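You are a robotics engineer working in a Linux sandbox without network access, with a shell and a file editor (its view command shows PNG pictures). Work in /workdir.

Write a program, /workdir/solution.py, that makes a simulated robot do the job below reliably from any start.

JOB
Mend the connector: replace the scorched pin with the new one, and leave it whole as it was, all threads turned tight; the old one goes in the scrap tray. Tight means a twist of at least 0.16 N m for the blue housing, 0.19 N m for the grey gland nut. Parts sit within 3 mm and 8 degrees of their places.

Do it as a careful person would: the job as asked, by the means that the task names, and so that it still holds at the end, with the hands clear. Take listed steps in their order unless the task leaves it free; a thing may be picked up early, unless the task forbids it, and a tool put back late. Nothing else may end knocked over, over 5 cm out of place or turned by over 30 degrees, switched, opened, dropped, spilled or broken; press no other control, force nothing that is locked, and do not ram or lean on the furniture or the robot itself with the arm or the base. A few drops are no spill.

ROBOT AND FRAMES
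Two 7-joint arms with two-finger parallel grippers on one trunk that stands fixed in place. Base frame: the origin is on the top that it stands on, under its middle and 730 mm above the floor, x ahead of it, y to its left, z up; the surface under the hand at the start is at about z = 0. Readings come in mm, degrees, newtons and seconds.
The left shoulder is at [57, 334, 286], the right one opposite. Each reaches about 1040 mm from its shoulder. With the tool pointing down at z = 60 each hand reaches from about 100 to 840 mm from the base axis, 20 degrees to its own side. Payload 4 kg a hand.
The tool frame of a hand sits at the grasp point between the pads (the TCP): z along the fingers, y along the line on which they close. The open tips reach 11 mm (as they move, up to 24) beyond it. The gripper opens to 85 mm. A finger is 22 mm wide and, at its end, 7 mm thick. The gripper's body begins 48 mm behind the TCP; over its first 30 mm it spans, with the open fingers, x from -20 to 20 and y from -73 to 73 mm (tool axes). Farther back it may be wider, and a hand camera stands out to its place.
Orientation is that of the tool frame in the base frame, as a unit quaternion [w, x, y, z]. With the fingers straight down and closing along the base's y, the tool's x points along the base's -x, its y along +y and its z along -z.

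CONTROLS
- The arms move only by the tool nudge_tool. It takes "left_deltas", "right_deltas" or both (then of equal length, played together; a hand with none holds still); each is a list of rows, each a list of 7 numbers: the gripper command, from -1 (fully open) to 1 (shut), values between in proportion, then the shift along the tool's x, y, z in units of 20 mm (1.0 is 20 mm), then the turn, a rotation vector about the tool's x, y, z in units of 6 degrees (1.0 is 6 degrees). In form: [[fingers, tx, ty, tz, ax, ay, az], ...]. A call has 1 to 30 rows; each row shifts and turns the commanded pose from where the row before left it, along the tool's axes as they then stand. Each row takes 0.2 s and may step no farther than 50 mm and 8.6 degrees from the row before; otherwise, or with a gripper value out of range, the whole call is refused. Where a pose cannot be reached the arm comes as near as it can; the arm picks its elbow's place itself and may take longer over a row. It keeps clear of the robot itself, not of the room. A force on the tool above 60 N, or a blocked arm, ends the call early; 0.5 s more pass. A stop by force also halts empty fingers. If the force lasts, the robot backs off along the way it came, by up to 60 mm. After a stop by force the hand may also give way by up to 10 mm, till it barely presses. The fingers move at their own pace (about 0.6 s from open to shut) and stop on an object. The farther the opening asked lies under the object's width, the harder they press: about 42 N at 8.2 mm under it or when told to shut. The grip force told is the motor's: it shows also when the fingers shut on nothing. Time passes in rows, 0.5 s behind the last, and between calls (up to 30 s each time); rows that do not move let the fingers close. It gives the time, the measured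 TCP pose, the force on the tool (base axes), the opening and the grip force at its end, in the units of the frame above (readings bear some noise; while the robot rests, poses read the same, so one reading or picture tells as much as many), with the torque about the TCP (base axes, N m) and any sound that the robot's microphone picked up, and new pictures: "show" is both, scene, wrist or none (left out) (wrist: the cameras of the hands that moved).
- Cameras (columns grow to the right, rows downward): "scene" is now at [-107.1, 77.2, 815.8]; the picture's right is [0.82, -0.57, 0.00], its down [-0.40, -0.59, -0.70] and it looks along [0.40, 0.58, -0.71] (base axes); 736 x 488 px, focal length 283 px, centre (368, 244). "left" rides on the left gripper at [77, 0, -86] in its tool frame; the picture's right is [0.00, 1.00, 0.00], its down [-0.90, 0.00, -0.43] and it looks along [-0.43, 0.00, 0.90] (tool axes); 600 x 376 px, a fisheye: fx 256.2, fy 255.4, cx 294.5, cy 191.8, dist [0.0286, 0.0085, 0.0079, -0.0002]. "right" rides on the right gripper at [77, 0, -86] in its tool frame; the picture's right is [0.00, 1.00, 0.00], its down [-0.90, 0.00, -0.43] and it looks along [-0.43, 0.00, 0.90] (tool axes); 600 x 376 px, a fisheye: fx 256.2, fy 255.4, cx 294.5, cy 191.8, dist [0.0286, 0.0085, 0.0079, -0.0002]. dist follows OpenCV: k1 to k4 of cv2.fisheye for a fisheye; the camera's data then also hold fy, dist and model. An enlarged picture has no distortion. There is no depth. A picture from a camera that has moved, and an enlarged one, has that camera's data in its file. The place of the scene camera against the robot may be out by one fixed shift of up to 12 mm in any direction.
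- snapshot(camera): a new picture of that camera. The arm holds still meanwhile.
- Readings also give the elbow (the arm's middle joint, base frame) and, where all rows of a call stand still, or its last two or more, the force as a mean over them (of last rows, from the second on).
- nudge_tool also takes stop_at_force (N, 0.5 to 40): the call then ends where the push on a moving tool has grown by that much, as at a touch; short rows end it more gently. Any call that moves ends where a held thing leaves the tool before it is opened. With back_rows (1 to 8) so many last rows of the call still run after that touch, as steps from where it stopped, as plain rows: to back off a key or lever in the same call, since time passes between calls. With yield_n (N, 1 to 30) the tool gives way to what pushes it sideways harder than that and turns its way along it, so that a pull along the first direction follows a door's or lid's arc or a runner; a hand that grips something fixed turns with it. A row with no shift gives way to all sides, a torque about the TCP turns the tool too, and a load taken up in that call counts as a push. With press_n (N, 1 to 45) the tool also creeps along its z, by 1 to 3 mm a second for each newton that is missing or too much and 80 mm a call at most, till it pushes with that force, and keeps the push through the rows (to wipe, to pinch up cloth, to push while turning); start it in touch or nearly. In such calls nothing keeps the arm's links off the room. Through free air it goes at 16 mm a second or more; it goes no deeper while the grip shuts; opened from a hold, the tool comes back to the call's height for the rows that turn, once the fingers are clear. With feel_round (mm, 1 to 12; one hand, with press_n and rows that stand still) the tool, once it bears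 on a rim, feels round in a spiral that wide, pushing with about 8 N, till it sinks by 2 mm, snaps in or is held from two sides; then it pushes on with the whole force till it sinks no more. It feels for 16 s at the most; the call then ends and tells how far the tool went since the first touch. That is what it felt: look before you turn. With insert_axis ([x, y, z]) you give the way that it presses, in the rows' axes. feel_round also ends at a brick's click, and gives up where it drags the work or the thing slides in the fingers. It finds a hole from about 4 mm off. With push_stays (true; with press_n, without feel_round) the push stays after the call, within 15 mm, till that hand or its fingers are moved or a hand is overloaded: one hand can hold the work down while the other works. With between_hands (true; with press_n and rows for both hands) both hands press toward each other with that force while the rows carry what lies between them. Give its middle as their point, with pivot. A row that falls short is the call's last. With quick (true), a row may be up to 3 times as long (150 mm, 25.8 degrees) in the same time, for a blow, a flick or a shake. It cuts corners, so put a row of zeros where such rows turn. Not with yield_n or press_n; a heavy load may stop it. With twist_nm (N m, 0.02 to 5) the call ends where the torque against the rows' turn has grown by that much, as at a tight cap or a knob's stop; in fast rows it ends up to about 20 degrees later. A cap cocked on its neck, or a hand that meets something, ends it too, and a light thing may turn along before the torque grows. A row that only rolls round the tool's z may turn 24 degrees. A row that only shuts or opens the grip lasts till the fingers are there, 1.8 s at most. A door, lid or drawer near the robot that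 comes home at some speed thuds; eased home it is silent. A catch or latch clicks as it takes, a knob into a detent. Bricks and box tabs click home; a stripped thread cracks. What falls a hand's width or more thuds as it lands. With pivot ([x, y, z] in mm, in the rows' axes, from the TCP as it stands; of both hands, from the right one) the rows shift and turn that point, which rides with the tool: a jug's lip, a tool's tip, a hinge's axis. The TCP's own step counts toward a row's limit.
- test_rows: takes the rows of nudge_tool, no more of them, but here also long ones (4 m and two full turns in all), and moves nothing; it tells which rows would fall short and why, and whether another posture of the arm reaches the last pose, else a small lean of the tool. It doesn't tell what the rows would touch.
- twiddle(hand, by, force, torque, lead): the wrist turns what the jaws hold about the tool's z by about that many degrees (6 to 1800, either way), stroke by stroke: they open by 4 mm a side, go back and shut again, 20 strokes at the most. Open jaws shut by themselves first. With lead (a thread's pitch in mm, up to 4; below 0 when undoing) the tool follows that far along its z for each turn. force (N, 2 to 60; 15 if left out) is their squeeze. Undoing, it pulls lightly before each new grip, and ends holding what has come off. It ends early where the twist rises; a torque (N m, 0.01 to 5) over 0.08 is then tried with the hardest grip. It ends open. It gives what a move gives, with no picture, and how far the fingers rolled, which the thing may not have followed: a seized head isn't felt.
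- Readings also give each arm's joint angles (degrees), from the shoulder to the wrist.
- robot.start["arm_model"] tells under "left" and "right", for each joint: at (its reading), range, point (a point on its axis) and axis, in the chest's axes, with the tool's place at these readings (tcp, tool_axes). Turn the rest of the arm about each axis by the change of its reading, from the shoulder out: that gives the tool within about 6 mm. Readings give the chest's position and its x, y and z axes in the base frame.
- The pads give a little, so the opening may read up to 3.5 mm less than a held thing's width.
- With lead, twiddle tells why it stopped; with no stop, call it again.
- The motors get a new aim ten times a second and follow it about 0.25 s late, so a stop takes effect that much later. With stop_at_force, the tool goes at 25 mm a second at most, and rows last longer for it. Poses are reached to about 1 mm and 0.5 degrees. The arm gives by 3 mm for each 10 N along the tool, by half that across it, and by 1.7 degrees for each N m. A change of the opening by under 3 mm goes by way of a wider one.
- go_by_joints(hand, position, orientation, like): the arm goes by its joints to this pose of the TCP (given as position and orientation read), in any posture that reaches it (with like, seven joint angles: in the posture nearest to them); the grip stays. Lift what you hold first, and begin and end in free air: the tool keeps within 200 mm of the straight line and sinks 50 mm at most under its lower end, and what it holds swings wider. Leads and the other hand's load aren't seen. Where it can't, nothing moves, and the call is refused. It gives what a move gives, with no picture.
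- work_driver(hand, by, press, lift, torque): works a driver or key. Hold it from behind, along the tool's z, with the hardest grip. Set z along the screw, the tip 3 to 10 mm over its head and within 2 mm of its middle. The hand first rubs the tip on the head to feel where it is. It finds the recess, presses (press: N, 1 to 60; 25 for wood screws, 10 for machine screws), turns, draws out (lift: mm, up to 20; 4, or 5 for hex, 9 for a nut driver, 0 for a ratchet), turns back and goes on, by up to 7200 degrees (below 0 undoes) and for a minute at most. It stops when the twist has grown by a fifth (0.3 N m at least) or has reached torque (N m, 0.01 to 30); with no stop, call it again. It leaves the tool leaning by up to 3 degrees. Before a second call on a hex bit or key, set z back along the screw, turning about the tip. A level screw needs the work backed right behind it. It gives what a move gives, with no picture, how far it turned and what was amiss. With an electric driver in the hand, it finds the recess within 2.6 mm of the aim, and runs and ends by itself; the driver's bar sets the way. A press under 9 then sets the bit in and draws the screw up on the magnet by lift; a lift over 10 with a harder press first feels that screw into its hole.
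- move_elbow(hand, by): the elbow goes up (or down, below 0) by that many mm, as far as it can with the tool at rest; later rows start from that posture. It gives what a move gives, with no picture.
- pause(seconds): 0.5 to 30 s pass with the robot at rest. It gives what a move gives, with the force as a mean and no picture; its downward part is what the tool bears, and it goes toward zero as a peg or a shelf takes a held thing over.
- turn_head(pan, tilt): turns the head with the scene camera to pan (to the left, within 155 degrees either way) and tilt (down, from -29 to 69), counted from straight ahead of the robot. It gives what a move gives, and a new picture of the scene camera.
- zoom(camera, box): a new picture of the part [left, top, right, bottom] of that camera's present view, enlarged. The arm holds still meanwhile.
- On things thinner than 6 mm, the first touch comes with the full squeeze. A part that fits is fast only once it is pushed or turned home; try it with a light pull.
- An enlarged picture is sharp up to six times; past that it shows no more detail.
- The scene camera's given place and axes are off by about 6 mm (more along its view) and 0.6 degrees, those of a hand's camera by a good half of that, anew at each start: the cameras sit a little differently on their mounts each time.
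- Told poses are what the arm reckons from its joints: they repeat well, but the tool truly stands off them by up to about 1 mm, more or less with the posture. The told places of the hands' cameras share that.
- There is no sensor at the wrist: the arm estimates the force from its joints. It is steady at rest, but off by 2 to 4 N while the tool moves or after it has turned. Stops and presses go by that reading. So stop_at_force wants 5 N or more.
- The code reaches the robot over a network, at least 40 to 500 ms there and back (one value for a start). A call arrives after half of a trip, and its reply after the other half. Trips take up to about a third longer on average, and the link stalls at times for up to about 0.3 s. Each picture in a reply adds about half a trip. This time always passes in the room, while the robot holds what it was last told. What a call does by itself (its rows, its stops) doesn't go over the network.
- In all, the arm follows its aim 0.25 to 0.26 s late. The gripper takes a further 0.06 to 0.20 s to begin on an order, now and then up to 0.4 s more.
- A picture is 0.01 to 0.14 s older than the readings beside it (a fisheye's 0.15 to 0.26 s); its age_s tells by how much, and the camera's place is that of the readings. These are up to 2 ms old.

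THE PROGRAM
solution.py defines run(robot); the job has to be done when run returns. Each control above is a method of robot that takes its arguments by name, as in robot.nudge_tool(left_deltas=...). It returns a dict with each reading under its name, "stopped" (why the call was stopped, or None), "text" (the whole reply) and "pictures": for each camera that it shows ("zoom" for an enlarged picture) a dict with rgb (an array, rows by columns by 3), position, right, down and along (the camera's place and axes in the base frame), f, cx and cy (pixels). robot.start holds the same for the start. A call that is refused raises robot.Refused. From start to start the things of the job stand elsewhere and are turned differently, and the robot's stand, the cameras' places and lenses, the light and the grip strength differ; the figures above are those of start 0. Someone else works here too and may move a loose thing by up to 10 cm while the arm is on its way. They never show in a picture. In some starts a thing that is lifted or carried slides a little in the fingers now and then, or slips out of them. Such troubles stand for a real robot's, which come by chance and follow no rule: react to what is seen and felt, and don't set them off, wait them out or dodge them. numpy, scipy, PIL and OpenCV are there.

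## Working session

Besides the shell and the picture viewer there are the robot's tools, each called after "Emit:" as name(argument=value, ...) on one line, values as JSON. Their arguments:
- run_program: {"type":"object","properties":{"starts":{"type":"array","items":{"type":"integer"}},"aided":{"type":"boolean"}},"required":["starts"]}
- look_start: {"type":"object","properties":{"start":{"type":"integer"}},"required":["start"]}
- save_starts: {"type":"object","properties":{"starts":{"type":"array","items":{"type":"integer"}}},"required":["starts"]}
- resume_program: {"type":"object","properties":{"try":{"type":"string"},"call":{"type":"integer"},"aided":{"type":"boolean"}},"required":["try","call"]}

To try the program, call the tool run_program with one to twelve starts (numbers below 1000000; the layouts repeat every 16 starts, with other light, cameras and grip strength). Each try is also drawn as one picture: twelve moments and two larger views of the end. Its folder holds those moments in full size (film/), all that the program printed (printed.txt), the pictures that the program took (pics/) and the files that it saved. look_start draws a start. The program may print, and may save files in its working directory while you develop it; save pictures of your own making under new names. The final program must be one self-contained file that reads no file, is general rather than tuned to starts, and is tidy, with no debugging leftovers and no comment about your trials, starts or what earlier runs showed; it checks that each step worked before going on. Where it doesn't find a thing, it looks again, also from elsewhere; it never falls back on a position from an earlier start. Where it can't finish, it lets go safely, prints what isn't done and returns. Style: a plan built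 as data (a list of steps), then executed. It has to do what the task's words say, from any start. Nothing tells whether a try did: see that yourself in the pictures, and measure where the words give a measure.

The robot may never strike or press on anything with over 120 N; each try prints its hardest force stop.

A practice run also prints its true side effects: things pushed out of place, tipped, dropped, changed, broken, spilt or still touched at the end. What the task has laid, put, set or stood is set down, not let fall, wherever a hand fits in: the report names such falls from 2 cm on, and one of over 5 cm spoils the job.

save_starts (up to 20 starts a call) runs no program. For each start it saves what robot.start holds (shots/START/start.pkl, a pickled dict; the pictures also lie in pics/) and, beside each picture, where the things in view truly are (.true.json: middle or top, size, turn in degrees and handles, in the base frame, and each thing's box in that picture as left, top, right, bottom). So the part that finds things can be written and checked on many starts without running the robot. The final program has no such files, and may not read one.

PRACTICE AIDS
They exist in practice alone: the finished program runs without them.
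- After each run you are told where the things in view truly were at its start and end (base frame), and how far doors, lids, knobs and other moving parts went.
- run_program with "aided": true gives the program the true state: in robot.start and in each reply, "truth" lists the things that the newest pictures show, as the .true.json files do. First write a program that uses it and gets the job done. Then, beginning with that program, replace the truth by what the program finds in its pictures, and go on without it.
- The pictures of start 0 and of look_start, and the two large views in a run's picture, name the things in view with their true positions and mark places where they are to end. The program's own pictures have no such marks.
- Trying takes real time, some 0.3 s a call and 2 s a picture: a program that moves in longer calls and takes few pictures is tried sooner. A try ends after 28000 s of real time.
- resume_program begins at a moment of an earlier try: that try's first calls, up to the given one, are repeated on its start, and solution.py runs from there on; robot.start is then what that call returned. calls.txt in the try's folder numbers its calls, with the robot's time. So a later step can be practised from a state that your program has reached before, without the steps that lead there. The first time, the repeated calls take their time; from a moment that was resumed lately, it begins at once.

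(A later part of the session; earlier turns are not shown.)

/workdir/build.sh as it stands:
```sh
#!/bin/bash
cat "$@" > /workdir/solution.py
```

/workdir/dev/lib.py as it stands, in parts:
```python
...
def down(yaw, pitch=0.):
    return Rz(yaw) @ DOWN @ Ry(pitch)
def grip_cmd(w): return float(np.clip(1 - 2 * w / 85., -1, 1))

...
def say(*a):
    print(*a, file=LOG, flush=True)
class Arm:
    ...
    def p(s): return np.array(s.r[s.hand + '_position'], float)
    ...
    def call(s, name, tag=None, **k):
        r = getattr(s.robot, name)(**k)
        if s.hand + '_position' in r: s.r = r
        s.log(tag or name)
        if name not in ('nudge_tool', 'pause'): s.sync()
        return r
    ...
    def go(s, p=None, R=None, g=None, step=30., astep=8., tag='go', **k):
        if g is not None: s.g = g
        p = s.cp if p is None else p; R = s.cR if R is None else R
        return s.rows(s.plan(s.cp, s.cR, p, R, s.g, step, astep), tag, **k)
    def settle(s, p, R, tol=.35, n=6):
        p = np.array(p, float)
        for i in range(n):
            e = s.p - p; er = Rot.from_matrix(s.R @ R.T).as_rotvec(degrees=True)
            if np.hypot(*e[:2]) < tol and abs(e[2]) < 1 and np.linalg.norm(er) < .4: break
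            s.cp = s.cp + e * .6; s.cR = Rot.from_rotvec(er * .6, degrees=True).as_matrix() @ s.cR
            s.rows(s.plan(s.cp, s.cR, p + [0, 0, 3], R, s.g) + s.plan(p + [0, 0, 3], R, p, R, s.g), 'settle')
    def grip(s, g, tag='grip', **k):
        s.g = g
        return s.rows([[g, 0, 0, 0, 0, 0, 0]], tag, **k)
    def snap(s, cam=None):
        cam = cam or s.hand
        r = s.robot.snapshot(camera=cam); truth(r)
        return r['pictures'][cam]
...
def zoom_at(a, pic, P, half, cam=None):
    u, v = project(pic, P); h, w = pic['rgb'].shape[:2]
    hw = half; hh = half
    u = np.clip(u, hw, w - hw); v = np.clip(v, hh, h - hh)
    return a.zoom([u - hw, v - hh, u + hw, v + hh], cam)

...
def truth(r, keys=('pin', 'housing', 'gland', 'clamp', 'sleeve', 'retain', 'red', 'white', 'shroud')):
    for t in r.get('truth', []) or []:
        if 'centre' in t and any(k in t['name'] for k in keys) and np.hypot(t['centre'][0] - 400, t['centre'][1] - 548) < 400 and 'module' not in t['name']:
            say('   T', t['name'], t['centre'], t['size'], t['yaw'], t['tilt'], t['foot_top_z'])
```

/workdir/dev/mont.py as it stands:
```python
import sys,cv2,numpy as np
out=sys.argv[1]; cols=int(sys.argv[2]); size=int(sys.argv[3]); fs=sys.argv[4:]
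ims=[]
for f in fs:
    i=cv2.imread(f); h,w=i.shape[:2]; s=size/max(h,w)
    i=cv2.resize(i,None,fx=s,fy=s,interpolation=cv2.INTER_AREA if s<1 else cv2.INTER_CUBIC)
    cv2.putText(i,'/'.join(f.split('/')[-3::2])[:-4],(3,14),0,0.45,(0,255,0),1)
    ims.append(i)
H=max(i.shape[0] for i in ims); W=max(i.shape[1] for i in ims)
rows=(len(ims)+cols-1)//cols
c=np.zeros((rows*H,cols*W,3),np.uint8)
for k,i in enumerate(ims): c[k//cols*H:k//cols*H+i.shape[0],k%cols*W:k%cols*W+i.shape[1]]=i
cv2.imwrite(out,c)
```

Emit:
resume_program(try="009_start1", call=61, aided=true)

```text
start 1: the program ran to its end; ended at 201 s after 52 calls; force stops 0; side effects: sp brown is still touched; picture: runs/010_start1/film.png
truly, at the start (base frame, mm): new pin middle [354.0, 424.0, 43.0], turned -135.0 degrees; black cord clamp middle [400.0, 548.0, 119.0], turned -135.0 degrees; blue shroud middle [399.0, 548.0, 49.0], turned -135.0 degrees; blue housing middle [400.0, 548.0, 105.0], turned -135.0 degrees; grey gland nut middle [400.0, 548.0, 143.0], turned -135.0 degrees; scrap top [251.0, 470.0, 14.0], turned -135.0 degrees; steel holder middle [400.0, 548.0, 28.0], turned -135.0 degrees; repair work board middle [400.0, 548.0, 20.0], turned -135.0 degrees; scrap tray middle [251.0, 470.0, 21.0], turned -135.0 degrees; black skirt ring middle [509.0, 431.0, 14.0], turned -135.0 degrees; brass lamp shell middle [460.0, 382.0, 13.0], turned -135.0 degrees; blue switch module middle [417.0, 332.0, 13.0], turned -135.0 degrees; switch bar leaflet middle [513.0, -103.0, 133.0], turned -135.0 degrees; grey back box middle [346.0, 64.0, 13.0], turned -135.0 degrees; white outlet module middle [375.0, 290.0, 11.0], turned -135.0 degrees; black skirt ring middle [562.0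, 378.0, 14.0], turned -135.0 degrees
truly, at the end (base frame, mm): new pin middle [403.0, 560.0, 108.0], turned -135.0 degrees; blue pin middle [387.0, 544.0, 63.0], turned -135.0 degrees; green pin middle [409.0, 539.0, 63.0], turned -135.0 degrees; red pin keeper middle [524.0, 608.0, 24.0], turned -135.0 degrees; white liner middle [453.0, 679.0, 25.0], turned -135.0 degrees; black cord clamp middle [453.0, 679.0, 46.0], turned -135.0 degrees; blue shroud middle [399.0, 548.0, 49.0], turned -135.0 degrees; blue housing middle [588.0, 667.0, 49.0], turned 45.0 degrees; grey gland nut middle [588.0, 667.0, 87.0], turned 45.0 degrees; scorched pin middle [247.0, 472.0, 19.0], turned -130.0 degrees; scrap top [251.0, 470.0, 14.0], turned -135.0 degrees; steel holder middle [400.0, 548.0, 28.0], turned -135.0 degrees; repair work board middle [400.0, 548.0, 20.0], turned -135.0 degrees; black skirt ring middle [509.0, 431.0, 14.0], turned -135.0 degrees; scrap tray middle [251.0, 470.0, 21.0], turned -135.0 degrees; brass lamp shell middle [460.0, 382.0, 13.0], turned -135.0 degrees
```

```bash
cd /workdir; D=runs/010_start1; grep -v '   T ' $D/log.txt | cut -c1-150; grep '   T ' $D/log.txt | tail -12 | grep -E 'pin';  python3 dev/mont.py tmp/m.png 3 600 $D/pics/*zoom.png $(ls $D/pics/*left.png | tail -2 | head -1); tail -3 $D/calls.txt
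```

```text
[go] t=134.3 p=[399.9, 548.1, 130.9] yaw=-104.9 tilt=[ 0.3 -0. ] f=[-0.5, 1.1, -0.5] mz=-0.13 w=23.7 gf=0.0 j7=-11.2
[go] t=135.7 p=[400.6, 547.9, 121.2] yaw=-104.9 tilt=[ 0.3 -0. ] f=[1.4, -0.8, 0.0] mz=0.07 w=23.7 gf=0.0 j7=-10.3
[settle] t=136.7 p=[399.8, 548.3, 120.2] yaw=-105.0 tilt=[-0.1  0.2] f=[0.7, -0.4, -0.4] mz=-0.04 w=23.7 gf=0.1 j7=-10.7
[settle] t=137.6 p=[399.9, 548.6, 120.3] yaw=-105.0 tilt=[-0.1  0.2] f=[0.3, 0.4, -0.8] mz=0.07 w=23.7 gf=0.0 j7=-10.7
[settle] t=138.6 p=[399.8, 548.4, 120.0] yaw=-105.0 tilt=[ 0.3 -0. ] f=[-0.1, 1.0, -1.2] mz=0.08 w=23.7 gf=0.1 j7=-10.2
[settle] t=139.6 p=[400.6, 547.8, 119.9] yaw=-105.0 tilt=[-0.1  0.2] f=[2.3, -0.3, -0.1] mz=0.11 w=23.7 gf=0.0 j7=-10.9
[settle] t=140.5 p=[400.1, 547.8, 119.9] yaw=-105.0 tilt=[-0.1  0.2] f=[-0.1, 0.4, -0.6] mz=0.06 w=23.7 gf=0.1 j7=-10.8
[grip] t=141.5 p=[400.0, 547.5, 120.2] yaw=-105.0 tilt=[ 0.2 -0. ] f=[-0.8, 0.0, -1.1] mz=-0.01 w=9.9 gf=35.6 j7=-10.5
[go] t=143.9 p=[400.2, 547.7, 145.2] yaw=-105.0 tilt=[ 0.2 -0. ] f=[-2.0, 0.0, -1.2] mz=-0.26 w=9.9 gf=35.4 j7=-12.2
[go] t=146.3 p=[524.3, 608.1, 144.9] yaw=-105.0 tilt=[ 0.1 -0.1] f=[-0.3, -0.8, -2.0] mz=-0.07 w=9.9 gf=35.7 j7=-18.6
[go] t=148.1 p=[523.6, 607.7, 59.5] yaw=-105.0 tilt=[ 0.1 -0.1] f=[-0.5, -1.1, 0.1] mz=0.03 w=9.9 gf=35.2 j7=-14.2
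[go] t=150.3 p=[524.1, 608.3, 51.2] yaw=-105.0 tilt=[ 0.2 -0. ] f=[0.7, 0.5, -0.5] mz=0.18 w=9.9 gf=35.4 j7=-13.9 STOP
     >> stopped in row 8 (left hand): the force on the tool changed by as much as was asked; the commanded pose now lies on the row's line, as far alo
[grip] t=151.3 p=[524.1, 608.2, 51.2] yaw=-105.0 tilt=[ 0.2 -0. ] f=[0.4, 0.6, -1.5] mz=0.21 w=30.3 gf=0.1 j7=-13.9
[go] t=152.7 p=[523.6, 608.3, 65.7] yaw=-105.0 tilt=[ 0.2 -0. ] f=[0.4, 1.3, -2.2] mz=-0.16 w=30.3 gf=0.0 j7=-14.6
[go] t=154.7 p=[524.2, 607.9, 135.0] yaw=-105.0 tilt=[ 0.2 -0. ] f=[0.1, 0.6, -0.5] mz=-0.17 w=30.3 gf=0.1 j7=-18.1
[go] t=156.8 p=[402.9, 560.5, 135.6] yaw=-105.0 tilt=[ 0.2 -0. ] f=[1.9, 0.3, -1.8] mz=-0.05 w=21.6 gf=0.0 j7=-10.7
[go] t=158.4 p=[403.4, 560.6, 104.6] yaw=-105.0 tilt=[ 0.2 -0. ] f=[-0.8, 1.2, 0.8] mz=0.04 w=21.6 gf=0.0 j7=-8.0
[grip] t=159.4 p=[403.4, 560.5, 104.7] yaw=-105.0 tilt=[ 0.2 -0. ] f=[0.3, 1.4, 0.4] mz=0.04 w=8.7 gf=35.5 j7=-8.0
[go] t=160.3 p=[403.1, 560.8, 108.2] yaw=-105.0 tilt=[ 0.2 -0. ] f=[0.4, 0.2, -1.3] mz=-0.06 w=8.7 gf=35.9 j7=-8.3
[go] t=161.7 p=[402.9, 560.3, 115.2] yaw=-105.0 tilt=[ 0.2 -0. ] f=[-1.0, 1.1, -1.9] mz=-0.11 w=8.7 gf=35.8 j7=-9.1
[go] t=163.9 p=[402.9, 560.1, 130.9] yaw=-105.0 tilt=[ 0.2 -0. ] f=[-0.4, 0.4, -3.3] mz=-0.03 w=8.7 gf=36.1 j7=-10.6
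[go] t=167.1 p=[403.6, 560.9, 155.8] yaw=-105.0 tilt=[ 0.2 -0. ] f=[1.5, 0.3, -2.9] mz=-0.14 w=8.7 gf=35.7 j7=-12.9
[go] t=170.0 p=[250.5, 470.0, 164.7] yaw=-45.0 tilt=[-0.1 -0.2] f=[2.7, 1.6, -1.2] mz=-0.03 w=8.7 gf=35.4 j7=-68.4
[go] t=173.2 p=[224.0, 496.8, 114.8] yaw=-44.9 tilt=[ 35.9 -35.7] f=[-0.2, 1.3, -1.3] mz=-0.01 w=8.7 gf=35.8 j7=16.6
[go] t=175.6 p=[223.8, 496.2, 54.5] yaw=-44.9 tilt=[ 35.8 -35.7] f=[1.4, 2.2, -2.5] mz=-0.2 w=8.7 gf=35.8 j7=21.6
[grip] t=176.8 p=[223.9, 496.2, 54.5] yaw=-44.9 tilt=[ 35.8 -35.7] f=[1.1, 2.3, -1.7] mz=-0.24 w=24.3 gf=0.2 j7=21.6
[go] t=178.7 p=[223.8, 496.4, 124.4] yaw=-44.9 tilt=[ 35.8 -35.7] f=[-1.0, 1.8, -2.3] mz=-0.06 w=24.3 gf=0.0 j7=15.7
[go] t=181.8 p=[250.5, 470.2, 164.9] yaw=-45.1 tilt=[-0.  -0.1] f=[1.6, 2.9, -0.7] mz=-0.06 w=24.3 gf=0.0 j7=-71.8
[go] t=184.6 p=[353.2, 424.2, 130.0] yaw=-105.0 tilt=[-0.4 -0.2] f=[0.3, 2.0, -1.7] mz=0.04 w=24.3 gf=0.1 j7=-27.7
[go] t=186.8 p=[353.3, 424.5, 84.4] yaw=-105.0 tilt=[-0.4 -0.3] f=[0.9, 1.8, -0.9] mz=0.0 w=24.3 gf=0.1 j7=-19.1
[settle] t=187.8 p=[353.6, 423.5, 83.9] yaw=-105.0 tilt=[0. 0.] f=[0.7, 1.1, -0.6] mz=-0.01 w=24.3 gf=0.1 j7=-19.0
[settle] t=188.7 p=[353.8, 424.3, 84.2] yaw=-105.0 tilt=[ 0.1 -0.1] f=[-0.6, -1.2, -1.1] mz=-0.08 w=24.3 gf=0.0 j7=-18.9
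[grip] t=189.9 p=[353.7, 424.3, 84.2] yaw=-105.0 tilt=[ 0.1 -0.1] f=[-0.4, -1.0, -1.3] mz=-0.09 w=8.7 gf=36.2 j7=-18.9
[go] t=192.9 p=[353.9, 424.3, 120.2] yaw=-105.0 tilt=[ 0.1 -0.1] f=[1.6, 0.1, -3.7] mz=-0.17 w=8.7 gf=36.4 j7=-26.1
[go] t=194.4 p=[353.3, 424.2, 155.3] yaw=-105.0 tilt=[ 0.1 -0.1] f=[0.5, 0.1, -2.3] mz=-0.05 w=8.7 gf=36.0 j7=-31.9
[go] t=196.6 p=[402.7, 560.5, 155.1] yaw=-105.0 tilt=[0. 0.] f=[-0.2, -1.4, -1.3] mz=0.0 w=8.7 gf=35.6 j7=-12.9
[settle] t=197.6 p=[403.2, 561.2, 147.0] yaw=-105.0 tilt=[0. 0.] f=[0.8, 0.9, -0.9] mz=0.11 w=8.7 gf=36.2 j7=-12.2
[settle] t=198.5 p=[403.7, 560.6, 148.8] yaw=-105.0 tilt=[0. 0.] f=[0.4, 0.6, -2.0] mz=-0.1 w=8.7 gf=36.2 j7=-12.5
[settle] t=199.5 p=[403.6, 560.2, 150.1] yaw=-105.0 tilt=[0. 0.] f=[0.9, 1.0, -0.9] mz=0.09 w=8.7 gf=35.6 j7=-12.6
[settle] t=200.5 p=[403.5, 560.3, 149.8] yaw=-105.0 tilt=[0. 0.] f=[0.7, 2.3, 0.0] mz=-0.05 w=8.7 gf=36.0 j7=-12.6
   T scorched pin [247.0, 472.0, 19.0] [12.0, 12.0, 62.0] -130.0 86 [9.0, 29.0]
   T new pin [403.0, 560.0, 108.0] [12.0, 12.0, 62.0] -135.0 0 [77.0, 139.0]
   T blue pin [387.0, 544.0, 63.0] [12.0, 12.0, 62.0] -135.0 0 [32.0, 94.0]
   T green pin [409.0, 539.0, 63.0] [12.0, 12.0, 62.0] -135.0 0 [32.0, 94.0]
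   T red pin keeper [524.0, 608.0, 24.0] [41.0, 40.0, 27.0] -135.0 0 [10.0, 37.0]
   T scorched pin [247.0, 472.0, 19.0] [12.0, 12.0, 62.0] -130.0 86 [9.0, 29.0]
111 200.5 s nudge_tool
112 200.5 s snapshot
113 200.7 s zoom
```

View /workdir/tmp/m.png

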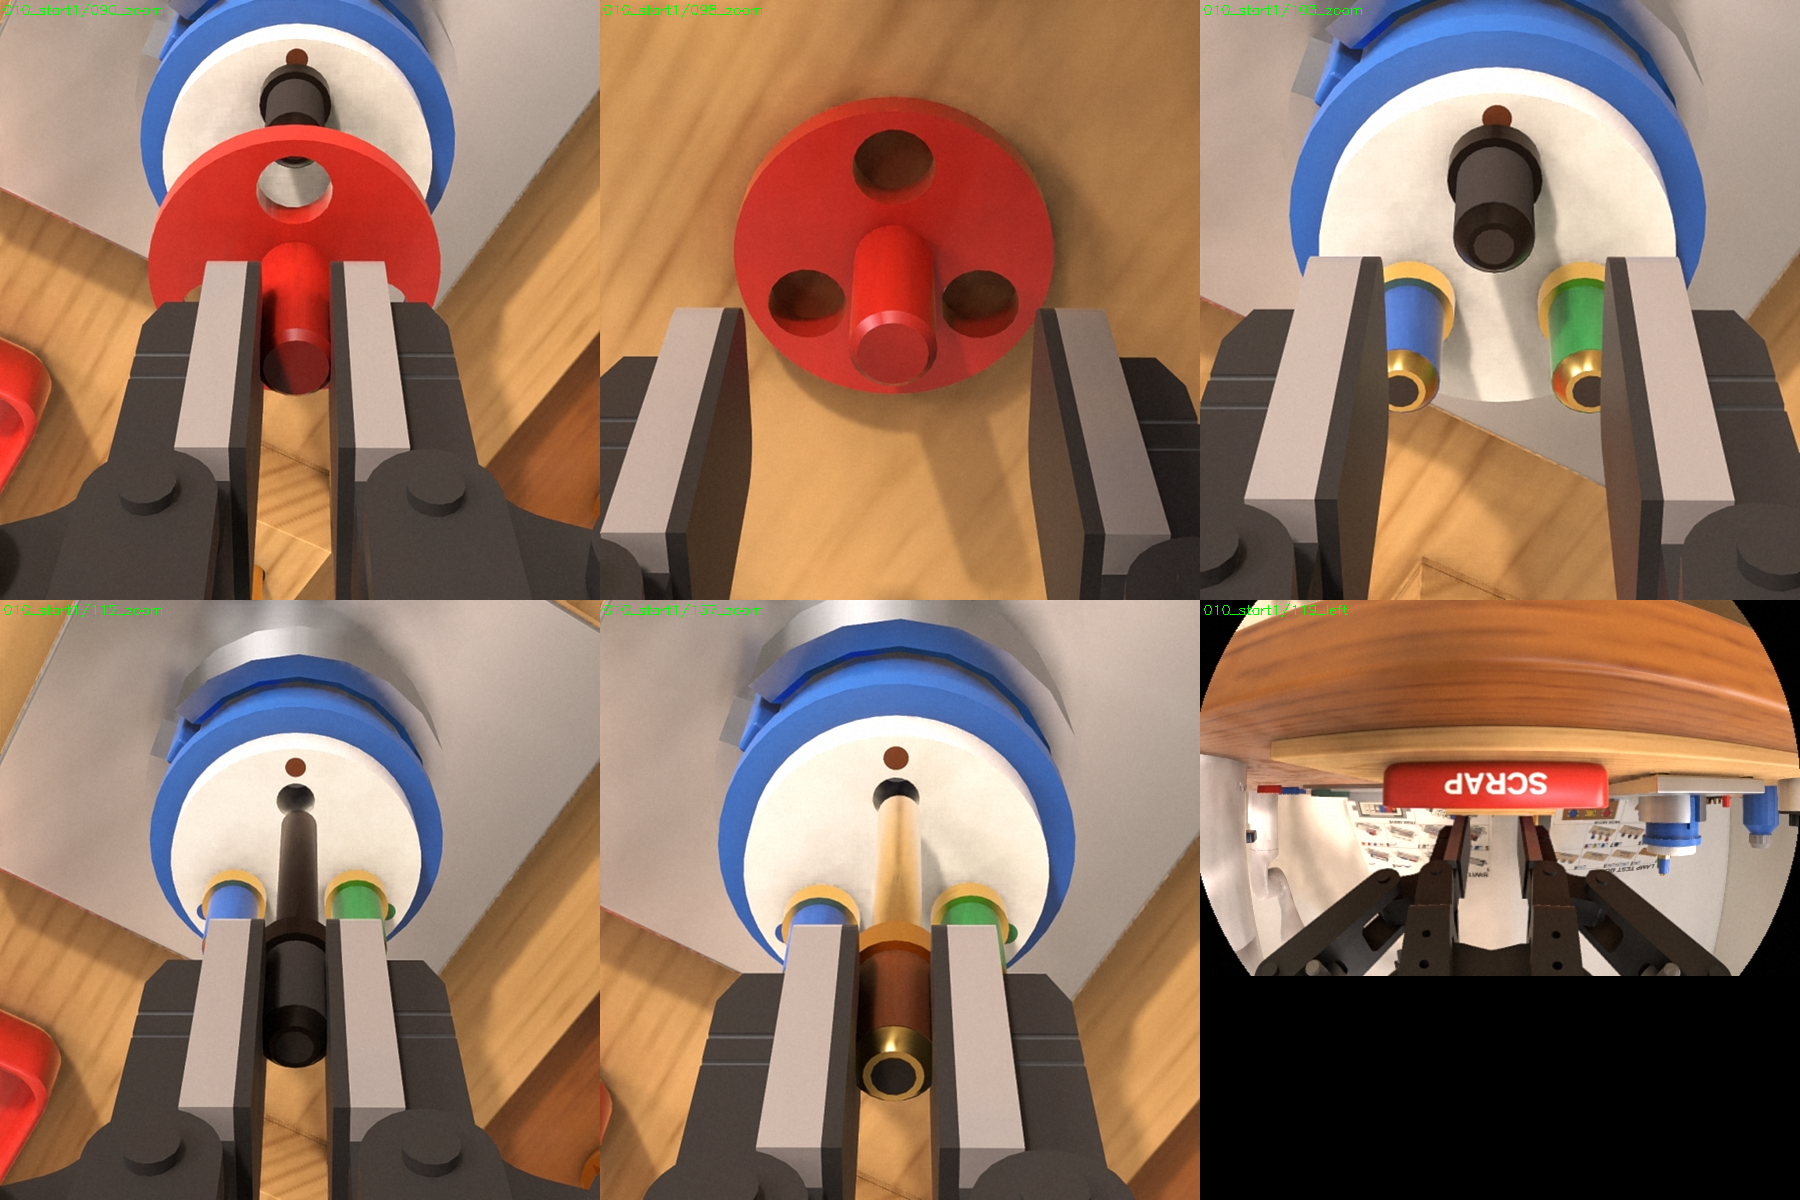

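```bash
cd /workdir; cat > dev/e1.py <<'EOF'
def run(robot):
    a = Arm(robot)
    C = np.array([400., 548, 0]); R = down(-105)
    S = C + 13 * np.array([math.cos(math.radians(75)), math.sin(math.radians(75)), 0])
    a.go(S + [0, 0, 138], R, step=2, stop_at_force=6, tag='pin')
    a.go(S + [0, 0, 100], R, step=3, stop_at_force=8, tag='pin')
    a.grip(grip_cmd(22))
    a.go(S + [0, 0, 135])
    pic = a.snap(); zoom_at(a, pic, C + [0, 0, 80], 55)
    P = C + U * 130 - V * 45
    a.go(P + [0, 0, 135]); a.go(P + [0, 0, 60]); a.settle(P + [0, 0, 52], R)
    a.grip(1)
    a.go(P + [0, 0, 145]); a.go(C + [0, 0, 145]); a.go(C + [0, 0, 140]); a.settle(C + [0, 0, 140], R)
    a.go(C + [0, 0, 116], R, step=2, stop_at_force=8, tag='keeper')
    a.grip(grip_cmd(24))
    a.go(C + [0, 0, 150])
    pic = a.snap(); zoom_at(a, pic, C + [0, 0, 80], 55)
    R = down(-135)
    P = np.array([453.3, 678.8, 0])
    a.go(P + [0, 0, 150], R, g=grip_cmd(62)); a.go(P + [0, 0, 50]); a.go(P + [0, 0, 42]);  a.settle(P + [0, 0, 42], R)
    a.grip(1)
    a.go(P + [0, 0, 150]); a.go(C + [0, 0, 150]); a.go(C + [0, 0, 132], step=5); a.settle(C + [0, 0, 132], R)
    a.go(C + [0, 0, 110], R, step=2, stop_at_force=8, tag='liner')
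    a.grip(grip_cmd(62))
    a.go(C + [0, 0, 170])
    pic = a.snap(); zoom_at(a, pic, C + [0, 0, 100], 55)
    P = np.array([588., 667, 0])
    a.go(P + [0, 0, 170]); a.go(P + [0, 0, 110]); a.go(P + [0, 0, 102]); a.settle(P + [0, 0, 102], R)
    a.grip(1)
    a.go(P + [0, 0, 230]); a.go(C + [0, 0, 230]); a.go(C + [0, 0, 226]); a.settle(C + [0, 0, 226], R)
    pic = a.snap(); zoom_at(a, pic, C + [0, 0, 150], 90)
    a.go(C + [0, 0, 160], R, step=3, stop_at_force=8, tag='housing')
    pic = a.snap(); zoom_at(a, pic, C + [0, 0, 100], 90)
EOF
./build.sh dev/lib.py dev/e1.py
```

```text
(no output)
```

Emit:
resume_program(try="010_start1", call=111, aided=true)

```text
start 1: the program ran to its end; ended at 273 s after 52 calls; force stops 0; side effects: sp nut is still touched; picture: runs/011_start1/film.png
truly, at the start (base frame, mm): new pin middle [354.0, 424.0, 43.0], turned -135.0 degrees; black cord clamp middle [400.0, 548.0, 119.0], turned -135.0 degrees; blue shroud middle [399.0, 548.0, 49.0], turned -135.0 degrees; blue housing middle [400.0, 548.0, 105.0], turned -135.0 degrees; grey gland nut middle [400.0, 548.0, 143.0], turned -135.0 degrees; scrap top [251.0, 470.0, 14.0], turned -135.0 degrees; steel holder middle [400.0, 548.0, 28.0], turned -135.0 degrees; repair work board middle [400.0, 548.0, 20.0], turned -135.0 degrees; scrap tray middle [251.0, 470.0, 21.0], turned -135.0 degrees; black skirt ring middle [509.0, 431.0, 14.0], turned -135.0 degrees; brass lamp shell middle [460.0, 382.0, 13.0], turned -135.0 degrees; blue switch module middle [417.0, 332.0, 13.0], turned -135.0 degrees; switch bar leaflet middle [513.0, -103.0, 133.0], turned -135.0 degrees; grey back box middle [346.0, 64.0, 13.0], turned -135.0 degrees; white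 outlet module middle [375.0, 290.0, 11.0], turned -135.0 degrees; black skirt ring middle [562.0, 378.0, 14.0], turned -135.0 degrees
truly, at the end (base frame, mm): blue shroud middle [399.0, 548.0, 49.0], turned -135.0 degrees; blue housing middle [400.0, 548.0, 111.0], turned 45.0 degrees; grey gland nut middle [400.0, 548.0, 149.0], turned 45.0 degrees; scorched pin middle [247.0, 472.0, 19.0], turned -130.0 degrees; scrap top [251.0, 470.0, 14.0], turned -135.0 degrees; steel holder middle [400.0, 548.0, 28.0], turned -135.0 degrees; repair work board middle [400.0, 548.0, 20.0], turned -135.0 degrees; black skirt ring middle [509.0, 431.0, 14.0], turned -135.0 degrees; scrap tray middle [251.0, 470.0, 21.0], turned -135.0 degrees; brass lamp shell middle [460.0, 382.0, 13.0], turned -135.0 degrees; blue switch module middle [417.0, 332.0, 13.0], turned -135.0 degrees; black skirt ring middle [562.0, 378.0, 14.0], turned -135.0 degrees; brass lamp shell middle [513.0, 329.0, 13.0], turned -135.0 degrees; white outlet module middle [375.0, 290.0, 11.0], turned -135.0 degrees; black pilot module middle [470.0, 279.0, 14.0], turned -135.0 degrees; wooden lamp base middle [690.0, 541.0, 17.0], turned -135.0 degrees
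```

```bash
cd /workdir; D=runs/011_start1; grep -A1 -E '^\[(pin|keeper|liner|housing|grip)' $D/log.txt | grep -v -E '^\[go|^--' | cut -c1-150; grep '   T ' $D/log.txt | tail -9;  python3 dev/mont.py tmp/m.png 3 500 $D/pics/*zoom.png; tail -3 $D/calls.txt
```

```text
[pin] t=202.2 p=[403.3, 560.3, 137.7] yaw=-105.0 tilt=[0. 0.] f=[-1.1, -2.4, -0.3] mz=0.05 w=8.7 gf=36.3 j7=-11.6
[pin] t=205.8 p=[403.6, 560.7, 104.4] yaw=-105.0 tilt=[0. 0.] f=[0.2, 1.0, -1.3] mz=0.04 w=8.7 gf=35.7 j7=-8.0 STOP
     >> stopped in row 13 (left hand): the force on the tool changed by as much as was asked; the commanded pose now lies on the row's line, as far al
[grip] t=206.7 p=[403.6, 560.7, 104.4] yaw=-105.0 tilt=[0. 0.] f=[0.3, 1.0, -1.7] mz=0.05 w=22.5 gf=0.1 j7=-8.0
[grip] t=218.1 p=[523.8, 608.3, 52.3] yaw=-105.0 tilt=[ 0.1 -0.1] f=[0.1, 1.3, 0.2] mz=0.01 w=9.9 gf=35.9 j7=-14.5
[keeper] t=226.2 p=[399.6, 548.8, 120.2] yaw=-105.3 tilt=[-0.1  0.2] f=[-1.0, 0.0, 0.8] mz=-0.01 w=9.9 gf=36.0 j7=-11.1 STOP
     >> stopped in row 12 (left hand): the force on the tool changed by as much as was asked; the commanded pose now lies on the row's line, as far al
[grip] t=227.2 p=[399.5, 548.7, 120.1] yaw=-105.3 tilt=[-0.1  0.2] f=[-0.5, -0.5, -0.7] mz=0.04 w=23.7 gf=0.1 j7=-11.1
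[grip] t=236.9 p=[453.3, 678.5, 41.8] yaw=-135.0 tilt=[-0.1 -0. ] f=[-0.6, -1.7, -1.8] mz=-0.07 w=41.7 gf=35.3 j7=21.9
[liner] t=247.3 p=[400.2, 548.0, 115.0] yaw=-135.0 tilt=[0.1 0. ] f=[0.0, -1.1, 1.5] mz=0.18 w=41.7 gf=35.7 j7=13.3 STOP
     >> stopped in row 11 (left hand): the force on the tool changed by as much as was asked; the commanded pose now lies on the row's line, as far al
[grip] t=248.4 p=[400.2, 548.0, 114.9] yaw=-135.0 tilt=[0.1 0. ] f=[0.2, -1.2, 0.6] mz=0.13 w=62.4 gf=0.0 j7=13.3
[grip] t=260.1 p=[587.9, 666.9, 102.1] yaw=-135.0 tilt=[0.1 0. ] f=[0.9, -1.1, -0.6] mz=0.29 w=34.8 gf=36.1 j7=4.6
[housing] t=272.3 p=[399.6, 547.6, 164.5] yaw=-135.0 tilt=[ 0.  -0.1] f=[0.3, 0.8, -1.2] mz=0.07 w=34.8 gf=35.9 j7=8.6 STOP
     >> stopped in row 22 (left hand): the force on the tool changed by as much as was asked; the commanded pose now lies on the row's line, as far al
   T blue pin [387.0, 545.0, 63.0] [12.0, 12.0, 62.0] -135.0 0 [32.0, 94.0]
   T green pin [409.0, 539.0, 63.0] [12.0, 12.0, 62.0] -135.0 0 [32.0, 94.0]
   T red pin keeper [399.0, 549.0, 92.0] [41.0, 40.0, 27.0] -136.0 0 [78.0, 105.0]
   T white liner [400.0, 548.0, 98.0] [42.0, 42.0, 30.0] -135.0 0 [83.0, 113.0]
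   T black cord clamp [400.0, 548.0, 119.0] [42.0, 42.0, 19.0] -135.0 0 [109.0, 128.0]
   T blue shroud [399.0, 548.0, 49.0] [56.0, 57.0, 50.0] -135.0 0 [24.0, 74.0]
   T blue housing [400.0, 548.0, 111.0] [55.0, 55.0, 78.0] 45.0 0 [72.0, 150.0]
   T grey gland nut [400.0, 548.0, 149.0] [35.0, 35.0, 19.0] 45.0 0 [140.0, 159.0]
   T scorched pin [247.0, 472.0, 19.0] [12.0, 12.0, 62.0] -130.0 86 [9.0, 29.0]
161 272.3 s nudge_tool
162 272.4 s snapshot
163 272.5 s zoom
```

View /workdir/tmp/m.png

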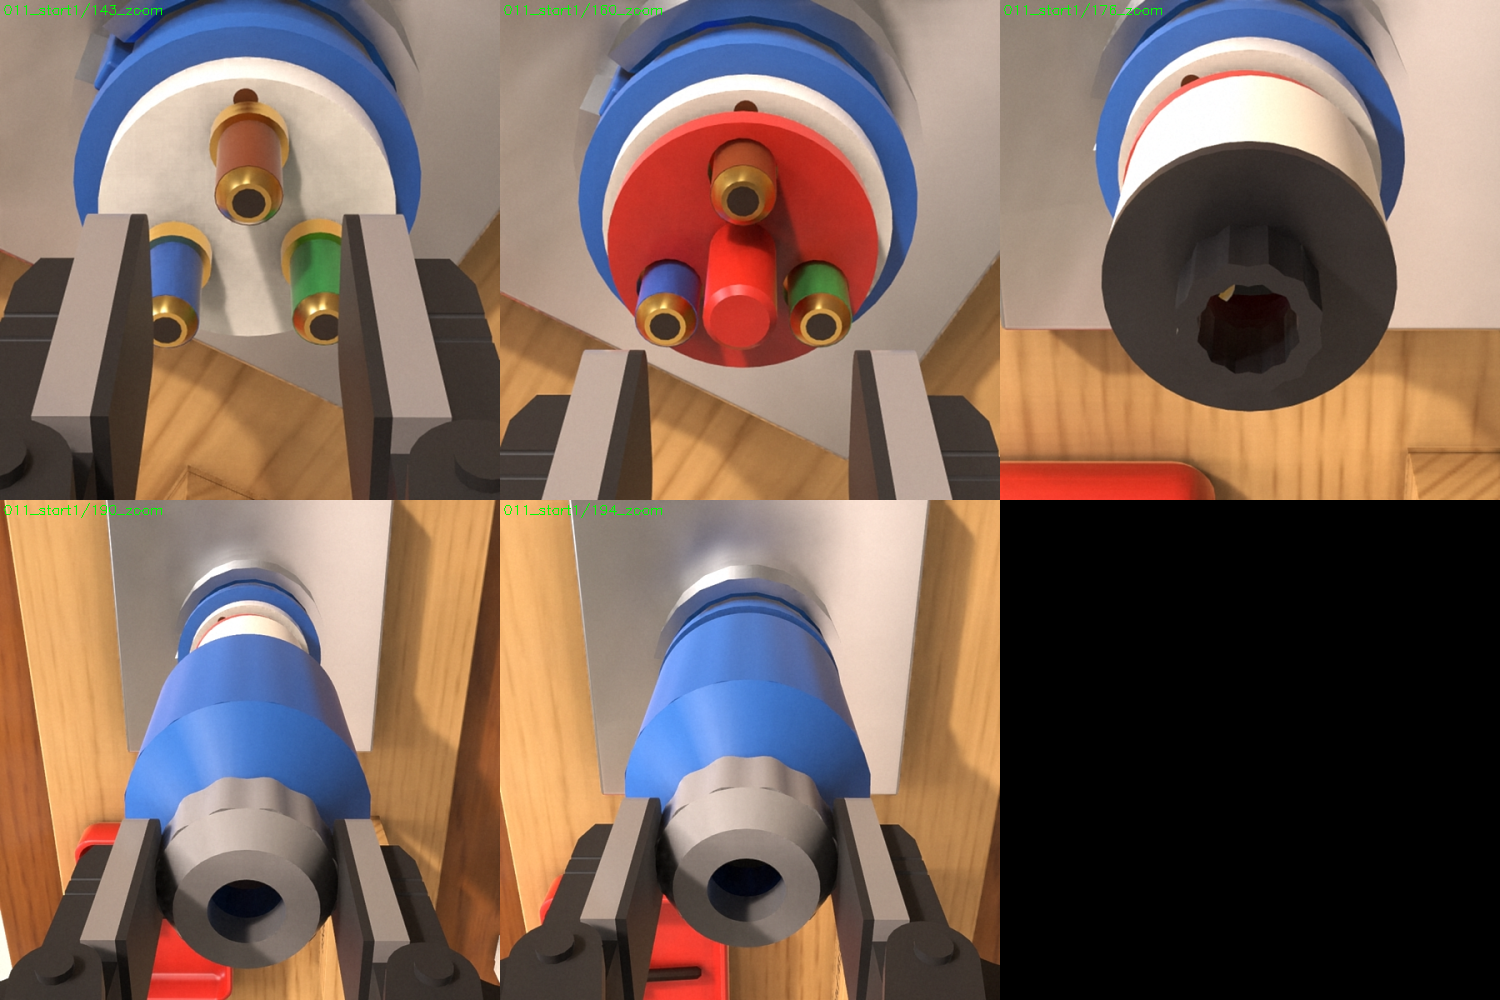

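```bash
cd /workdir; cat > dev/e1.py <<'EOF'
def run(robot):
    a = Arm(robot)
    C = np.array([400., 548, 0])
    def look():
        r = robot.snapshot(camera='left'); truth(r, ('housing', 'gland', 'shroud'))
    for tq in (0.3, 0.3, 0.3, 0.4, 0.5, 0.7, 1.0, 1.5):
        a.call('twiddle', f'tw {tq}', hand='left', by=1080, force=30, torque=tq, lead=3); look()
EOF
./build.sh dev/lib.py dev/e1.py
```

```text
(no output)
```

Emit:
resume_program(try="011_start1", call=161, aided=true)

```text
start 1: the program ran to its end; ended at 499 s after 16 calls; force stops 0; side effects: none; picture: runs/012_start1/film.png
truly, at the start (base frame, mm): new pin middle [354.0, 424.0, 43.0], turned -135.0 degrees; black cord clamp middle [400.0, 548.0, 119.0], turned -135.0 degrees; blue shroud middle [399.0, 548.0, 49.0], turned -135.0 degrees; blue housing middle [400.0, 548.0, 105.0], turned -135.0 degrees; grey gland nut middle [400.0, 548.0, 143.0], turned -135.0 degrees; scrap top [251.0, 470.0, 14.0], turned -135.0 degrees; steel holder middle [400.0, 548.0, 28.0], turned -135.0 degrees; repair work board middle [400.0, 548.0, 20.0], turned -135.0 degrees; scrap tray middle [251.0, 470.0, 21.0], turned -135.0 degrees; black skirt ring middle [509.0, 431.0, 14.0], turned -135.0 degrees; brass lamp shell middle [460.0, 382.0, 13.0], turned -135.0 degrees; blue switch module middle [417.0, 332.0, 13.0], turned -135.0 degrees; switch bar leaflet middle [513.0, -103.0, 133.0], turned -135.0 degrees; grey back box middle [346.0, 64.0, 13.0], turned -135.0 degrees; white outlet module middle [375.0, 290.0, 11.0], turned -135.0 degrees; black skirt ring middle [562.0, 378.0, 14.0], turned -135.0 degrees
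truly, at the end (base frame, mm): blue shroud middle [396.0, 548.0, 49.0], turned -164.0 degrees; blue housing middle [396.0, 548.0, 105.0], turned 16.0 degrees; grey gland nut middle [396.0, 548.0, 143.0], turned 16.0 degrees; scorched pin middle [247.0, 472.0, 19.0], turned -130.0 degrees; scrap top [251.0, 470.0, 14.0], turned -135.0 degrees; steel holder middle [396.0, 548.0, 28.0], turned -164.0 degrees; repair work board middle [400.0, 548.0, 20.0], turned -135.0 degrees; black skirt ring middle [509.0, 431.0, 14.0], turned -135.0 degrees; scrap tray middle [251.0, 470.0, 21.0], turned -135.0 degrees; brass lamp shell middle [460.0, 382.0, 13.0], turned -135.0 degrees; blue switch module middle [417.0, 332.0, 13.0], turned -135.0 degrees; black skirt ring middle [562.0, 378.0, 14.0], turned -135.0 degrees; brass lamp shell middle [513.0, 329.0, 13.0], turned -135.0 degrees; white outlet module middle [375.0, 290.0, 11.0], turned -135.0 degrees; black pilot module middle [470.0, 279.0, 14.0], turned -135.0 degrees; wooden lamp base middle [690.0, 541.0, 17.0], turned -135.0 degrees
```

```bash
cd /workdir; D=runs/012_start1; cat $D/log.txt | cut -c1-250
```

```text
[tw 0.3] t=333.1 p=[399.5, 549.2, 158.1] yaw=99.8 tilt=[-0.   0.5] f=[-0.4, 1.1, 0.9] mz=-0.06 w=51.6 gf=0.2 j7=92.9 STOP
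     >> fingers rolled: 706.0 | strokes: 6 | stopped: the twist at the wrist rose to the torque asked for
   T blue shroud [400.0, 548.0, 49.0] [56.0, 57.0, 50.0] -135.0 0 [24.0, 74.0]
   T blue housing [400.0, 548.0, 105.0] [55.0, 55.0, 78.0] 46.0 0 [66.0, 144.0]
   T grey gland nut [400.0, 548.0, 143.0] [35.0, 35.0, 19.0] 46.0 0 [134.0, 153.0]
[tw 0.3] t=345.5 p=[399.5, 548.8, 158.5] yaw=90.2 tilt=[0.2 0.4] f=[1.0, 1.7, 1.0] mz=-0.04 w=51.9 gf=0.0 j7=101.2 STOP
     >> fingers rolled: 2.0 | strokes: 2 | stopped: the twist at the wrist rose to the torque asked for
   T blue shroud [400.0, 548.0, 49.0] [56.0, 57.0, 50.0] -135.0 0 [24.0, 74.0]
   T blue housing [400.0, 548.0, 105.0] [55.0, 55.0, 78.0] 46.0 0 [66.0, 144.0]
   T grey gland nut [400.0, 548.0, 143.0] [35.0, 35.0, 19.0] 46.0 0 [134.0, 153.0]
[tw 0.3] t=357.7 p=[400.0, 548.8, 158.6] yaw=87.0 tilt=[0.2 0.5] f=[0.8, 1.1, 0.2] mz=0.08 w=51.3 gf=0.0 j7=103.9 STOP
     >> fingers rolled: 2.0 | strokes: 2 | stopped: the twist at the wrist rose to the torque asked for
   T blue shroud [399.0, 548.0, 49.0] [56.0, 57.0, 50.0] -136.0 0 [24.0, 74.0]
   T blue housing [400.0, 548.0, 105.0] [55.0, 55.0, 78.0] 44.0 0 [66.0, 144.0]
   T grey gland nut [400.0, 548.0, 143.0] [35.0, 35.0, 19.0] 44.0 0 [134.0, 153.0]
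[tw 0.4] t=369.9 p=[400.0, 549.0, 158.5] yaw=84.4 tilt=[0.  0.5] f=[0.2, 1.3, -1.4] mz=-0.05 w=51.3 gf=0.1 j7=106.3 STOP
     >> fingers rolled: 2.0 | strokes: 2 | stopped: the twist at the wrist rose to the torque asked for
   T blue shroud [399.0, 548.0, 49.0] [56.0, 57.0, 50.0] -136.0 0 [24.0, 74.0]
   T blue housing [400.0, 548.0, 105.0] [55.0, 55.0, 78.0] 43.0 0 [66.0, 144.0]
   T grey gland nut [400.0, 548.0, 143.0] [35.0, 35.0, 19.0] 43.0 0 [134.0, 153.0]
[tw 0.5] t=382.4 p=[400.1, 549.4, 158.2] yaw=77.2 tilt=[0.4 0.4] f=[0.4, 2.5, -1.0] mz=-0.11 w=50.7 gf=0.2 j7=112.5 STOP
     >> fingers rolled: 1.0 | strokes: 2 | stopped: the twist at the wrist rose to the torque asked for
   T blue shroud [399.0, 548.0, 49.0] [56.0, 57.0, 50.0] -136.0 0 [24.0, 74.0]
   T blue housing [400.0, 548.0, 105.0] [55.0, 55.0, 78.0] 44.0 0 [66.0, 144.0]
   T grey gland nut [400.0, 548.0, 143.0] [35.0, 35.0, 19.0] 44.0 0 [134.0, 153.0]
[tw 0.7] t=395.9 p=[400.0, 549.1, 158.2] yaw=51.4 tilt=[0.2 0.5] f=[1.1, 4.0, 0.4] mz=0.01 w=51.9 gf=0.0 j7=133.9 STOP
     >> fingers rolled: 21.0 | strokes: 2 | stopped: the twist at the wrist rose to the torque asked for
   T blue shroud [398.0, 548.0, 49.0] [56.0, 57.0, 50.0] -140.0 0 [24.0, 74.0]
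   T blue housing [399.0, 547.0, 105.0] [55.0, 55.0, 78.0] 39.0 0 [66.0, 144.0]
   T grey gland nut [399.0, 547.0, 143.0] [35.0, 35.0, 19.0] 39.0 0 [134.0, 153.0]
[tw 1.0] t=455.8 p=[396.3, 549.3, 158.3] yaw=-7.1 tilt=[0.5 0.1] f=[3.3, 4.2, 1.8] mz=0.04 w=50.7 gf=0.2 j7=175.5
     >> fingers rolled: 600.0 | strokes: 4
   T blue shroud [397.0, 549.0, 49.0] [56.0, 57.0, 50.0] -158.0 0 [24.0, 74.0]
   T blue housing [397.0, 549.0, 105.0] [55.0, 55.0, 78.0] 21.0 0 [66.0, 144.0]
   T grey gland nut [397.0, 549.0, 143.0] [35.0, 35.0, 19.0] 21.0 0 [134.0, 153.0]
[tw 1.5] t=499.1 p=[396.1, 549.8, 158.9] yaw=74.1 tilt=[0.7 0.6] f=[0.2, 1.5, 0.6] mz=-0.03 w=51.6 gf=0.1 j7=113.7 STOP
     >> fingers rolled: 255.0 | strokes: 4 | stopped: it turns too hard, or the strokes slip, at about 0.81 N m
   T blue shroud [396.0, 548.0, 49.0] [56.0, 57.0, 50.0] -164.0 0 [24.0, 74.0]
   T blue housing [396.0, 548.0, 105.0] [55.0, 55.0, 78.0] 16.0 0 [66.0, 144.0]
   T grey gland nut [396.0, 548.0, 143.0] [35.0, 35.0, 19.0] 16.0 0 [134.0, 153.0]
```

```bash
cd /workdir; cat > dev/e2.py <<'EOF'
def run(robot):
    a = Arm(robot)
    W = {}
    def upd(r, tag):
        for t in r.get('truth', []):
            n = t['name']
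            if 'centre' in t and any(k in n for k in ('pin', 'housing', 'gland', 'clamp', 'liner', 'shroud', 'scrap tray', 'holder')):
                old = W.get(n); W[n] = t
                if old is not None and (np.abs(np.subtract(old['centre'], t['centre'])).max() > 1.5 or abs(old['tilt'] - t['tilt']) > 1 or abs(old['yaw'] - t['yaw']) > 2):
                    say('   T', tag, n, t['centre'], t['yaw'], t['tilt'], 'rel', np.round(a.R.T @ (t['centre'] - a.p), 1))
    def look(tag): upd(robot.snapshot(camera='left'), tag)
    def pos(n): return np.array([*W[n]['centre'][:2], 0.])
    upd(robot.start, 'start')
    R = down(-135); R2 = down(-105)
    a.go(pos('blue housing') + [0, 0, 260], down(-60)); a.go(None, R); look('over')
    C = pos('blue housing')
    def pick(n, z, R, w, zt):
        a.go(np.r_[a.cp[:2], max(zt, a.cp[2])]); a.go(pos(n) + [0, 0, zt], R, g=grip_cmd(w)); look('pre ' + n)
        P = pos(n); a.go(P + [0, 0, zt]); a.go(P + [0, 0, z + 25]); look('pre2 ' + n); P = pos(n)
        a.go(P + [0, 0, z], step=8); a.settle(P + [0, 0, z], R); a.grip(1, 'grip ' + n); look('gripped')
    def carry(P, zt, z, R, w, tag, slow=20):
        a.go(np.r_[a.cp[:2], min(zt, a.cp[2] + 60)], step=6, tag='lift'); look('lifted'); a.go(np.r_[a.cp[:2], zt]); a.go(P + [0, 0, zt], R, tag='carry'); look('carried')
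        a.go(P + [0, 0, z + slow]); a.settle(P + [0, 0, z + slow], R); look('above')
        a.go(P + [0, 0, z - 5], step=3, stop_at_force=8, tag='down ' + tag); say('     dz', tag, round(a.p[2] - z, 1))
        if w: a.grip(grip_cmd(w)); look('released')
    pick('blue housing', 124, R, 80, 200)
    a.call('twiddle', hand='left', by=-1080, force=30, torque=0.6, lead=-3)
    a.g = 1; look('undone')
    a.go(np.r_[a.cp[:2], 195], step=8); look('up'); a.go(None, down(-30)); a.go(None, R)
    carry(C + U * 200 - V * 30, 195, 68, R, 80, 'housing')
    pick('white liner' if 'white liner' in W else 'blue shroud', 112, R, 62, 170)
    carry(C + U * 125 + V * 55, 150, 39, R, 62, 'liner')
    pick('red pin keeper' if 'red pin keeper' in W else 'blue shroud', 120, R2, 24, 150)
    carry(C + U * 115 - V * 55, 145, 52, R2, 30, 'keeper')
    S = C + 13 * np.array([math.cos(math.radians(75)), math.sin(math.radians(75)), 0])
    pick('scorched pin', 104, R2, 22, 140)
    a.go(S + [0, 0, 155], step=4); look('lifted')
    T = pos('scrap tray') + [0, 0, 14]
    a.go(T + [0, 0, 150], down(-135)); look('carried')
    T = pos('scrap tray') + [0, 0, 14]
    Rt = down(-225, 62)
    tip = T - V * 26 + [0, 0, 6]
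    a.go(tip - Rt[:, 2] * 72 + [0, 0, 90], Rt)
    a.go(tip - Rt[:, 2] * 72, Rt, step=10); look('tray')
    a.grip(grip_cmd(25)); a.go(a.cp + [0, 0, 90]); a.go(T + [0, 0, 150], R); look('released')
    pick('new pin', 84, R2, 24, 140)
    carry(S, 155, 104, R2, 22, 'pin', 48)
    pick('red pin keeper', 52, down(W['red pin keeper']['yaw'] + 30), 30, 140)
    carry(C, 145, 120, R2, 24, 'keeper')
    pick('white liner', 39, R, 62, 150)
    carry(C, 150, 112, R, 62, 'liner')
    pick('blue housing', 68, R, 80, 170)
    carry(C, 195, 130, R, 0, 'housing', 62)
    a.call('twiddle', hand='left', by=1080, force=30, torque=0.3, lead=3); a.g = grip_cmd(a.w); look('tight')
    a.go(np.r_[a.cp[:2], 159], step=8)
    a.call('twiddle', hand='left', by=180, force=30, torque=0.35, lead=2); a.g = grip_cmd(a.w); look('tight')
    a.go(np.r_[a.cp[:2], 250]); look('end')
EOF
./build.sh dev/lib.py dev/e2.py
```

```text
(no output)
```

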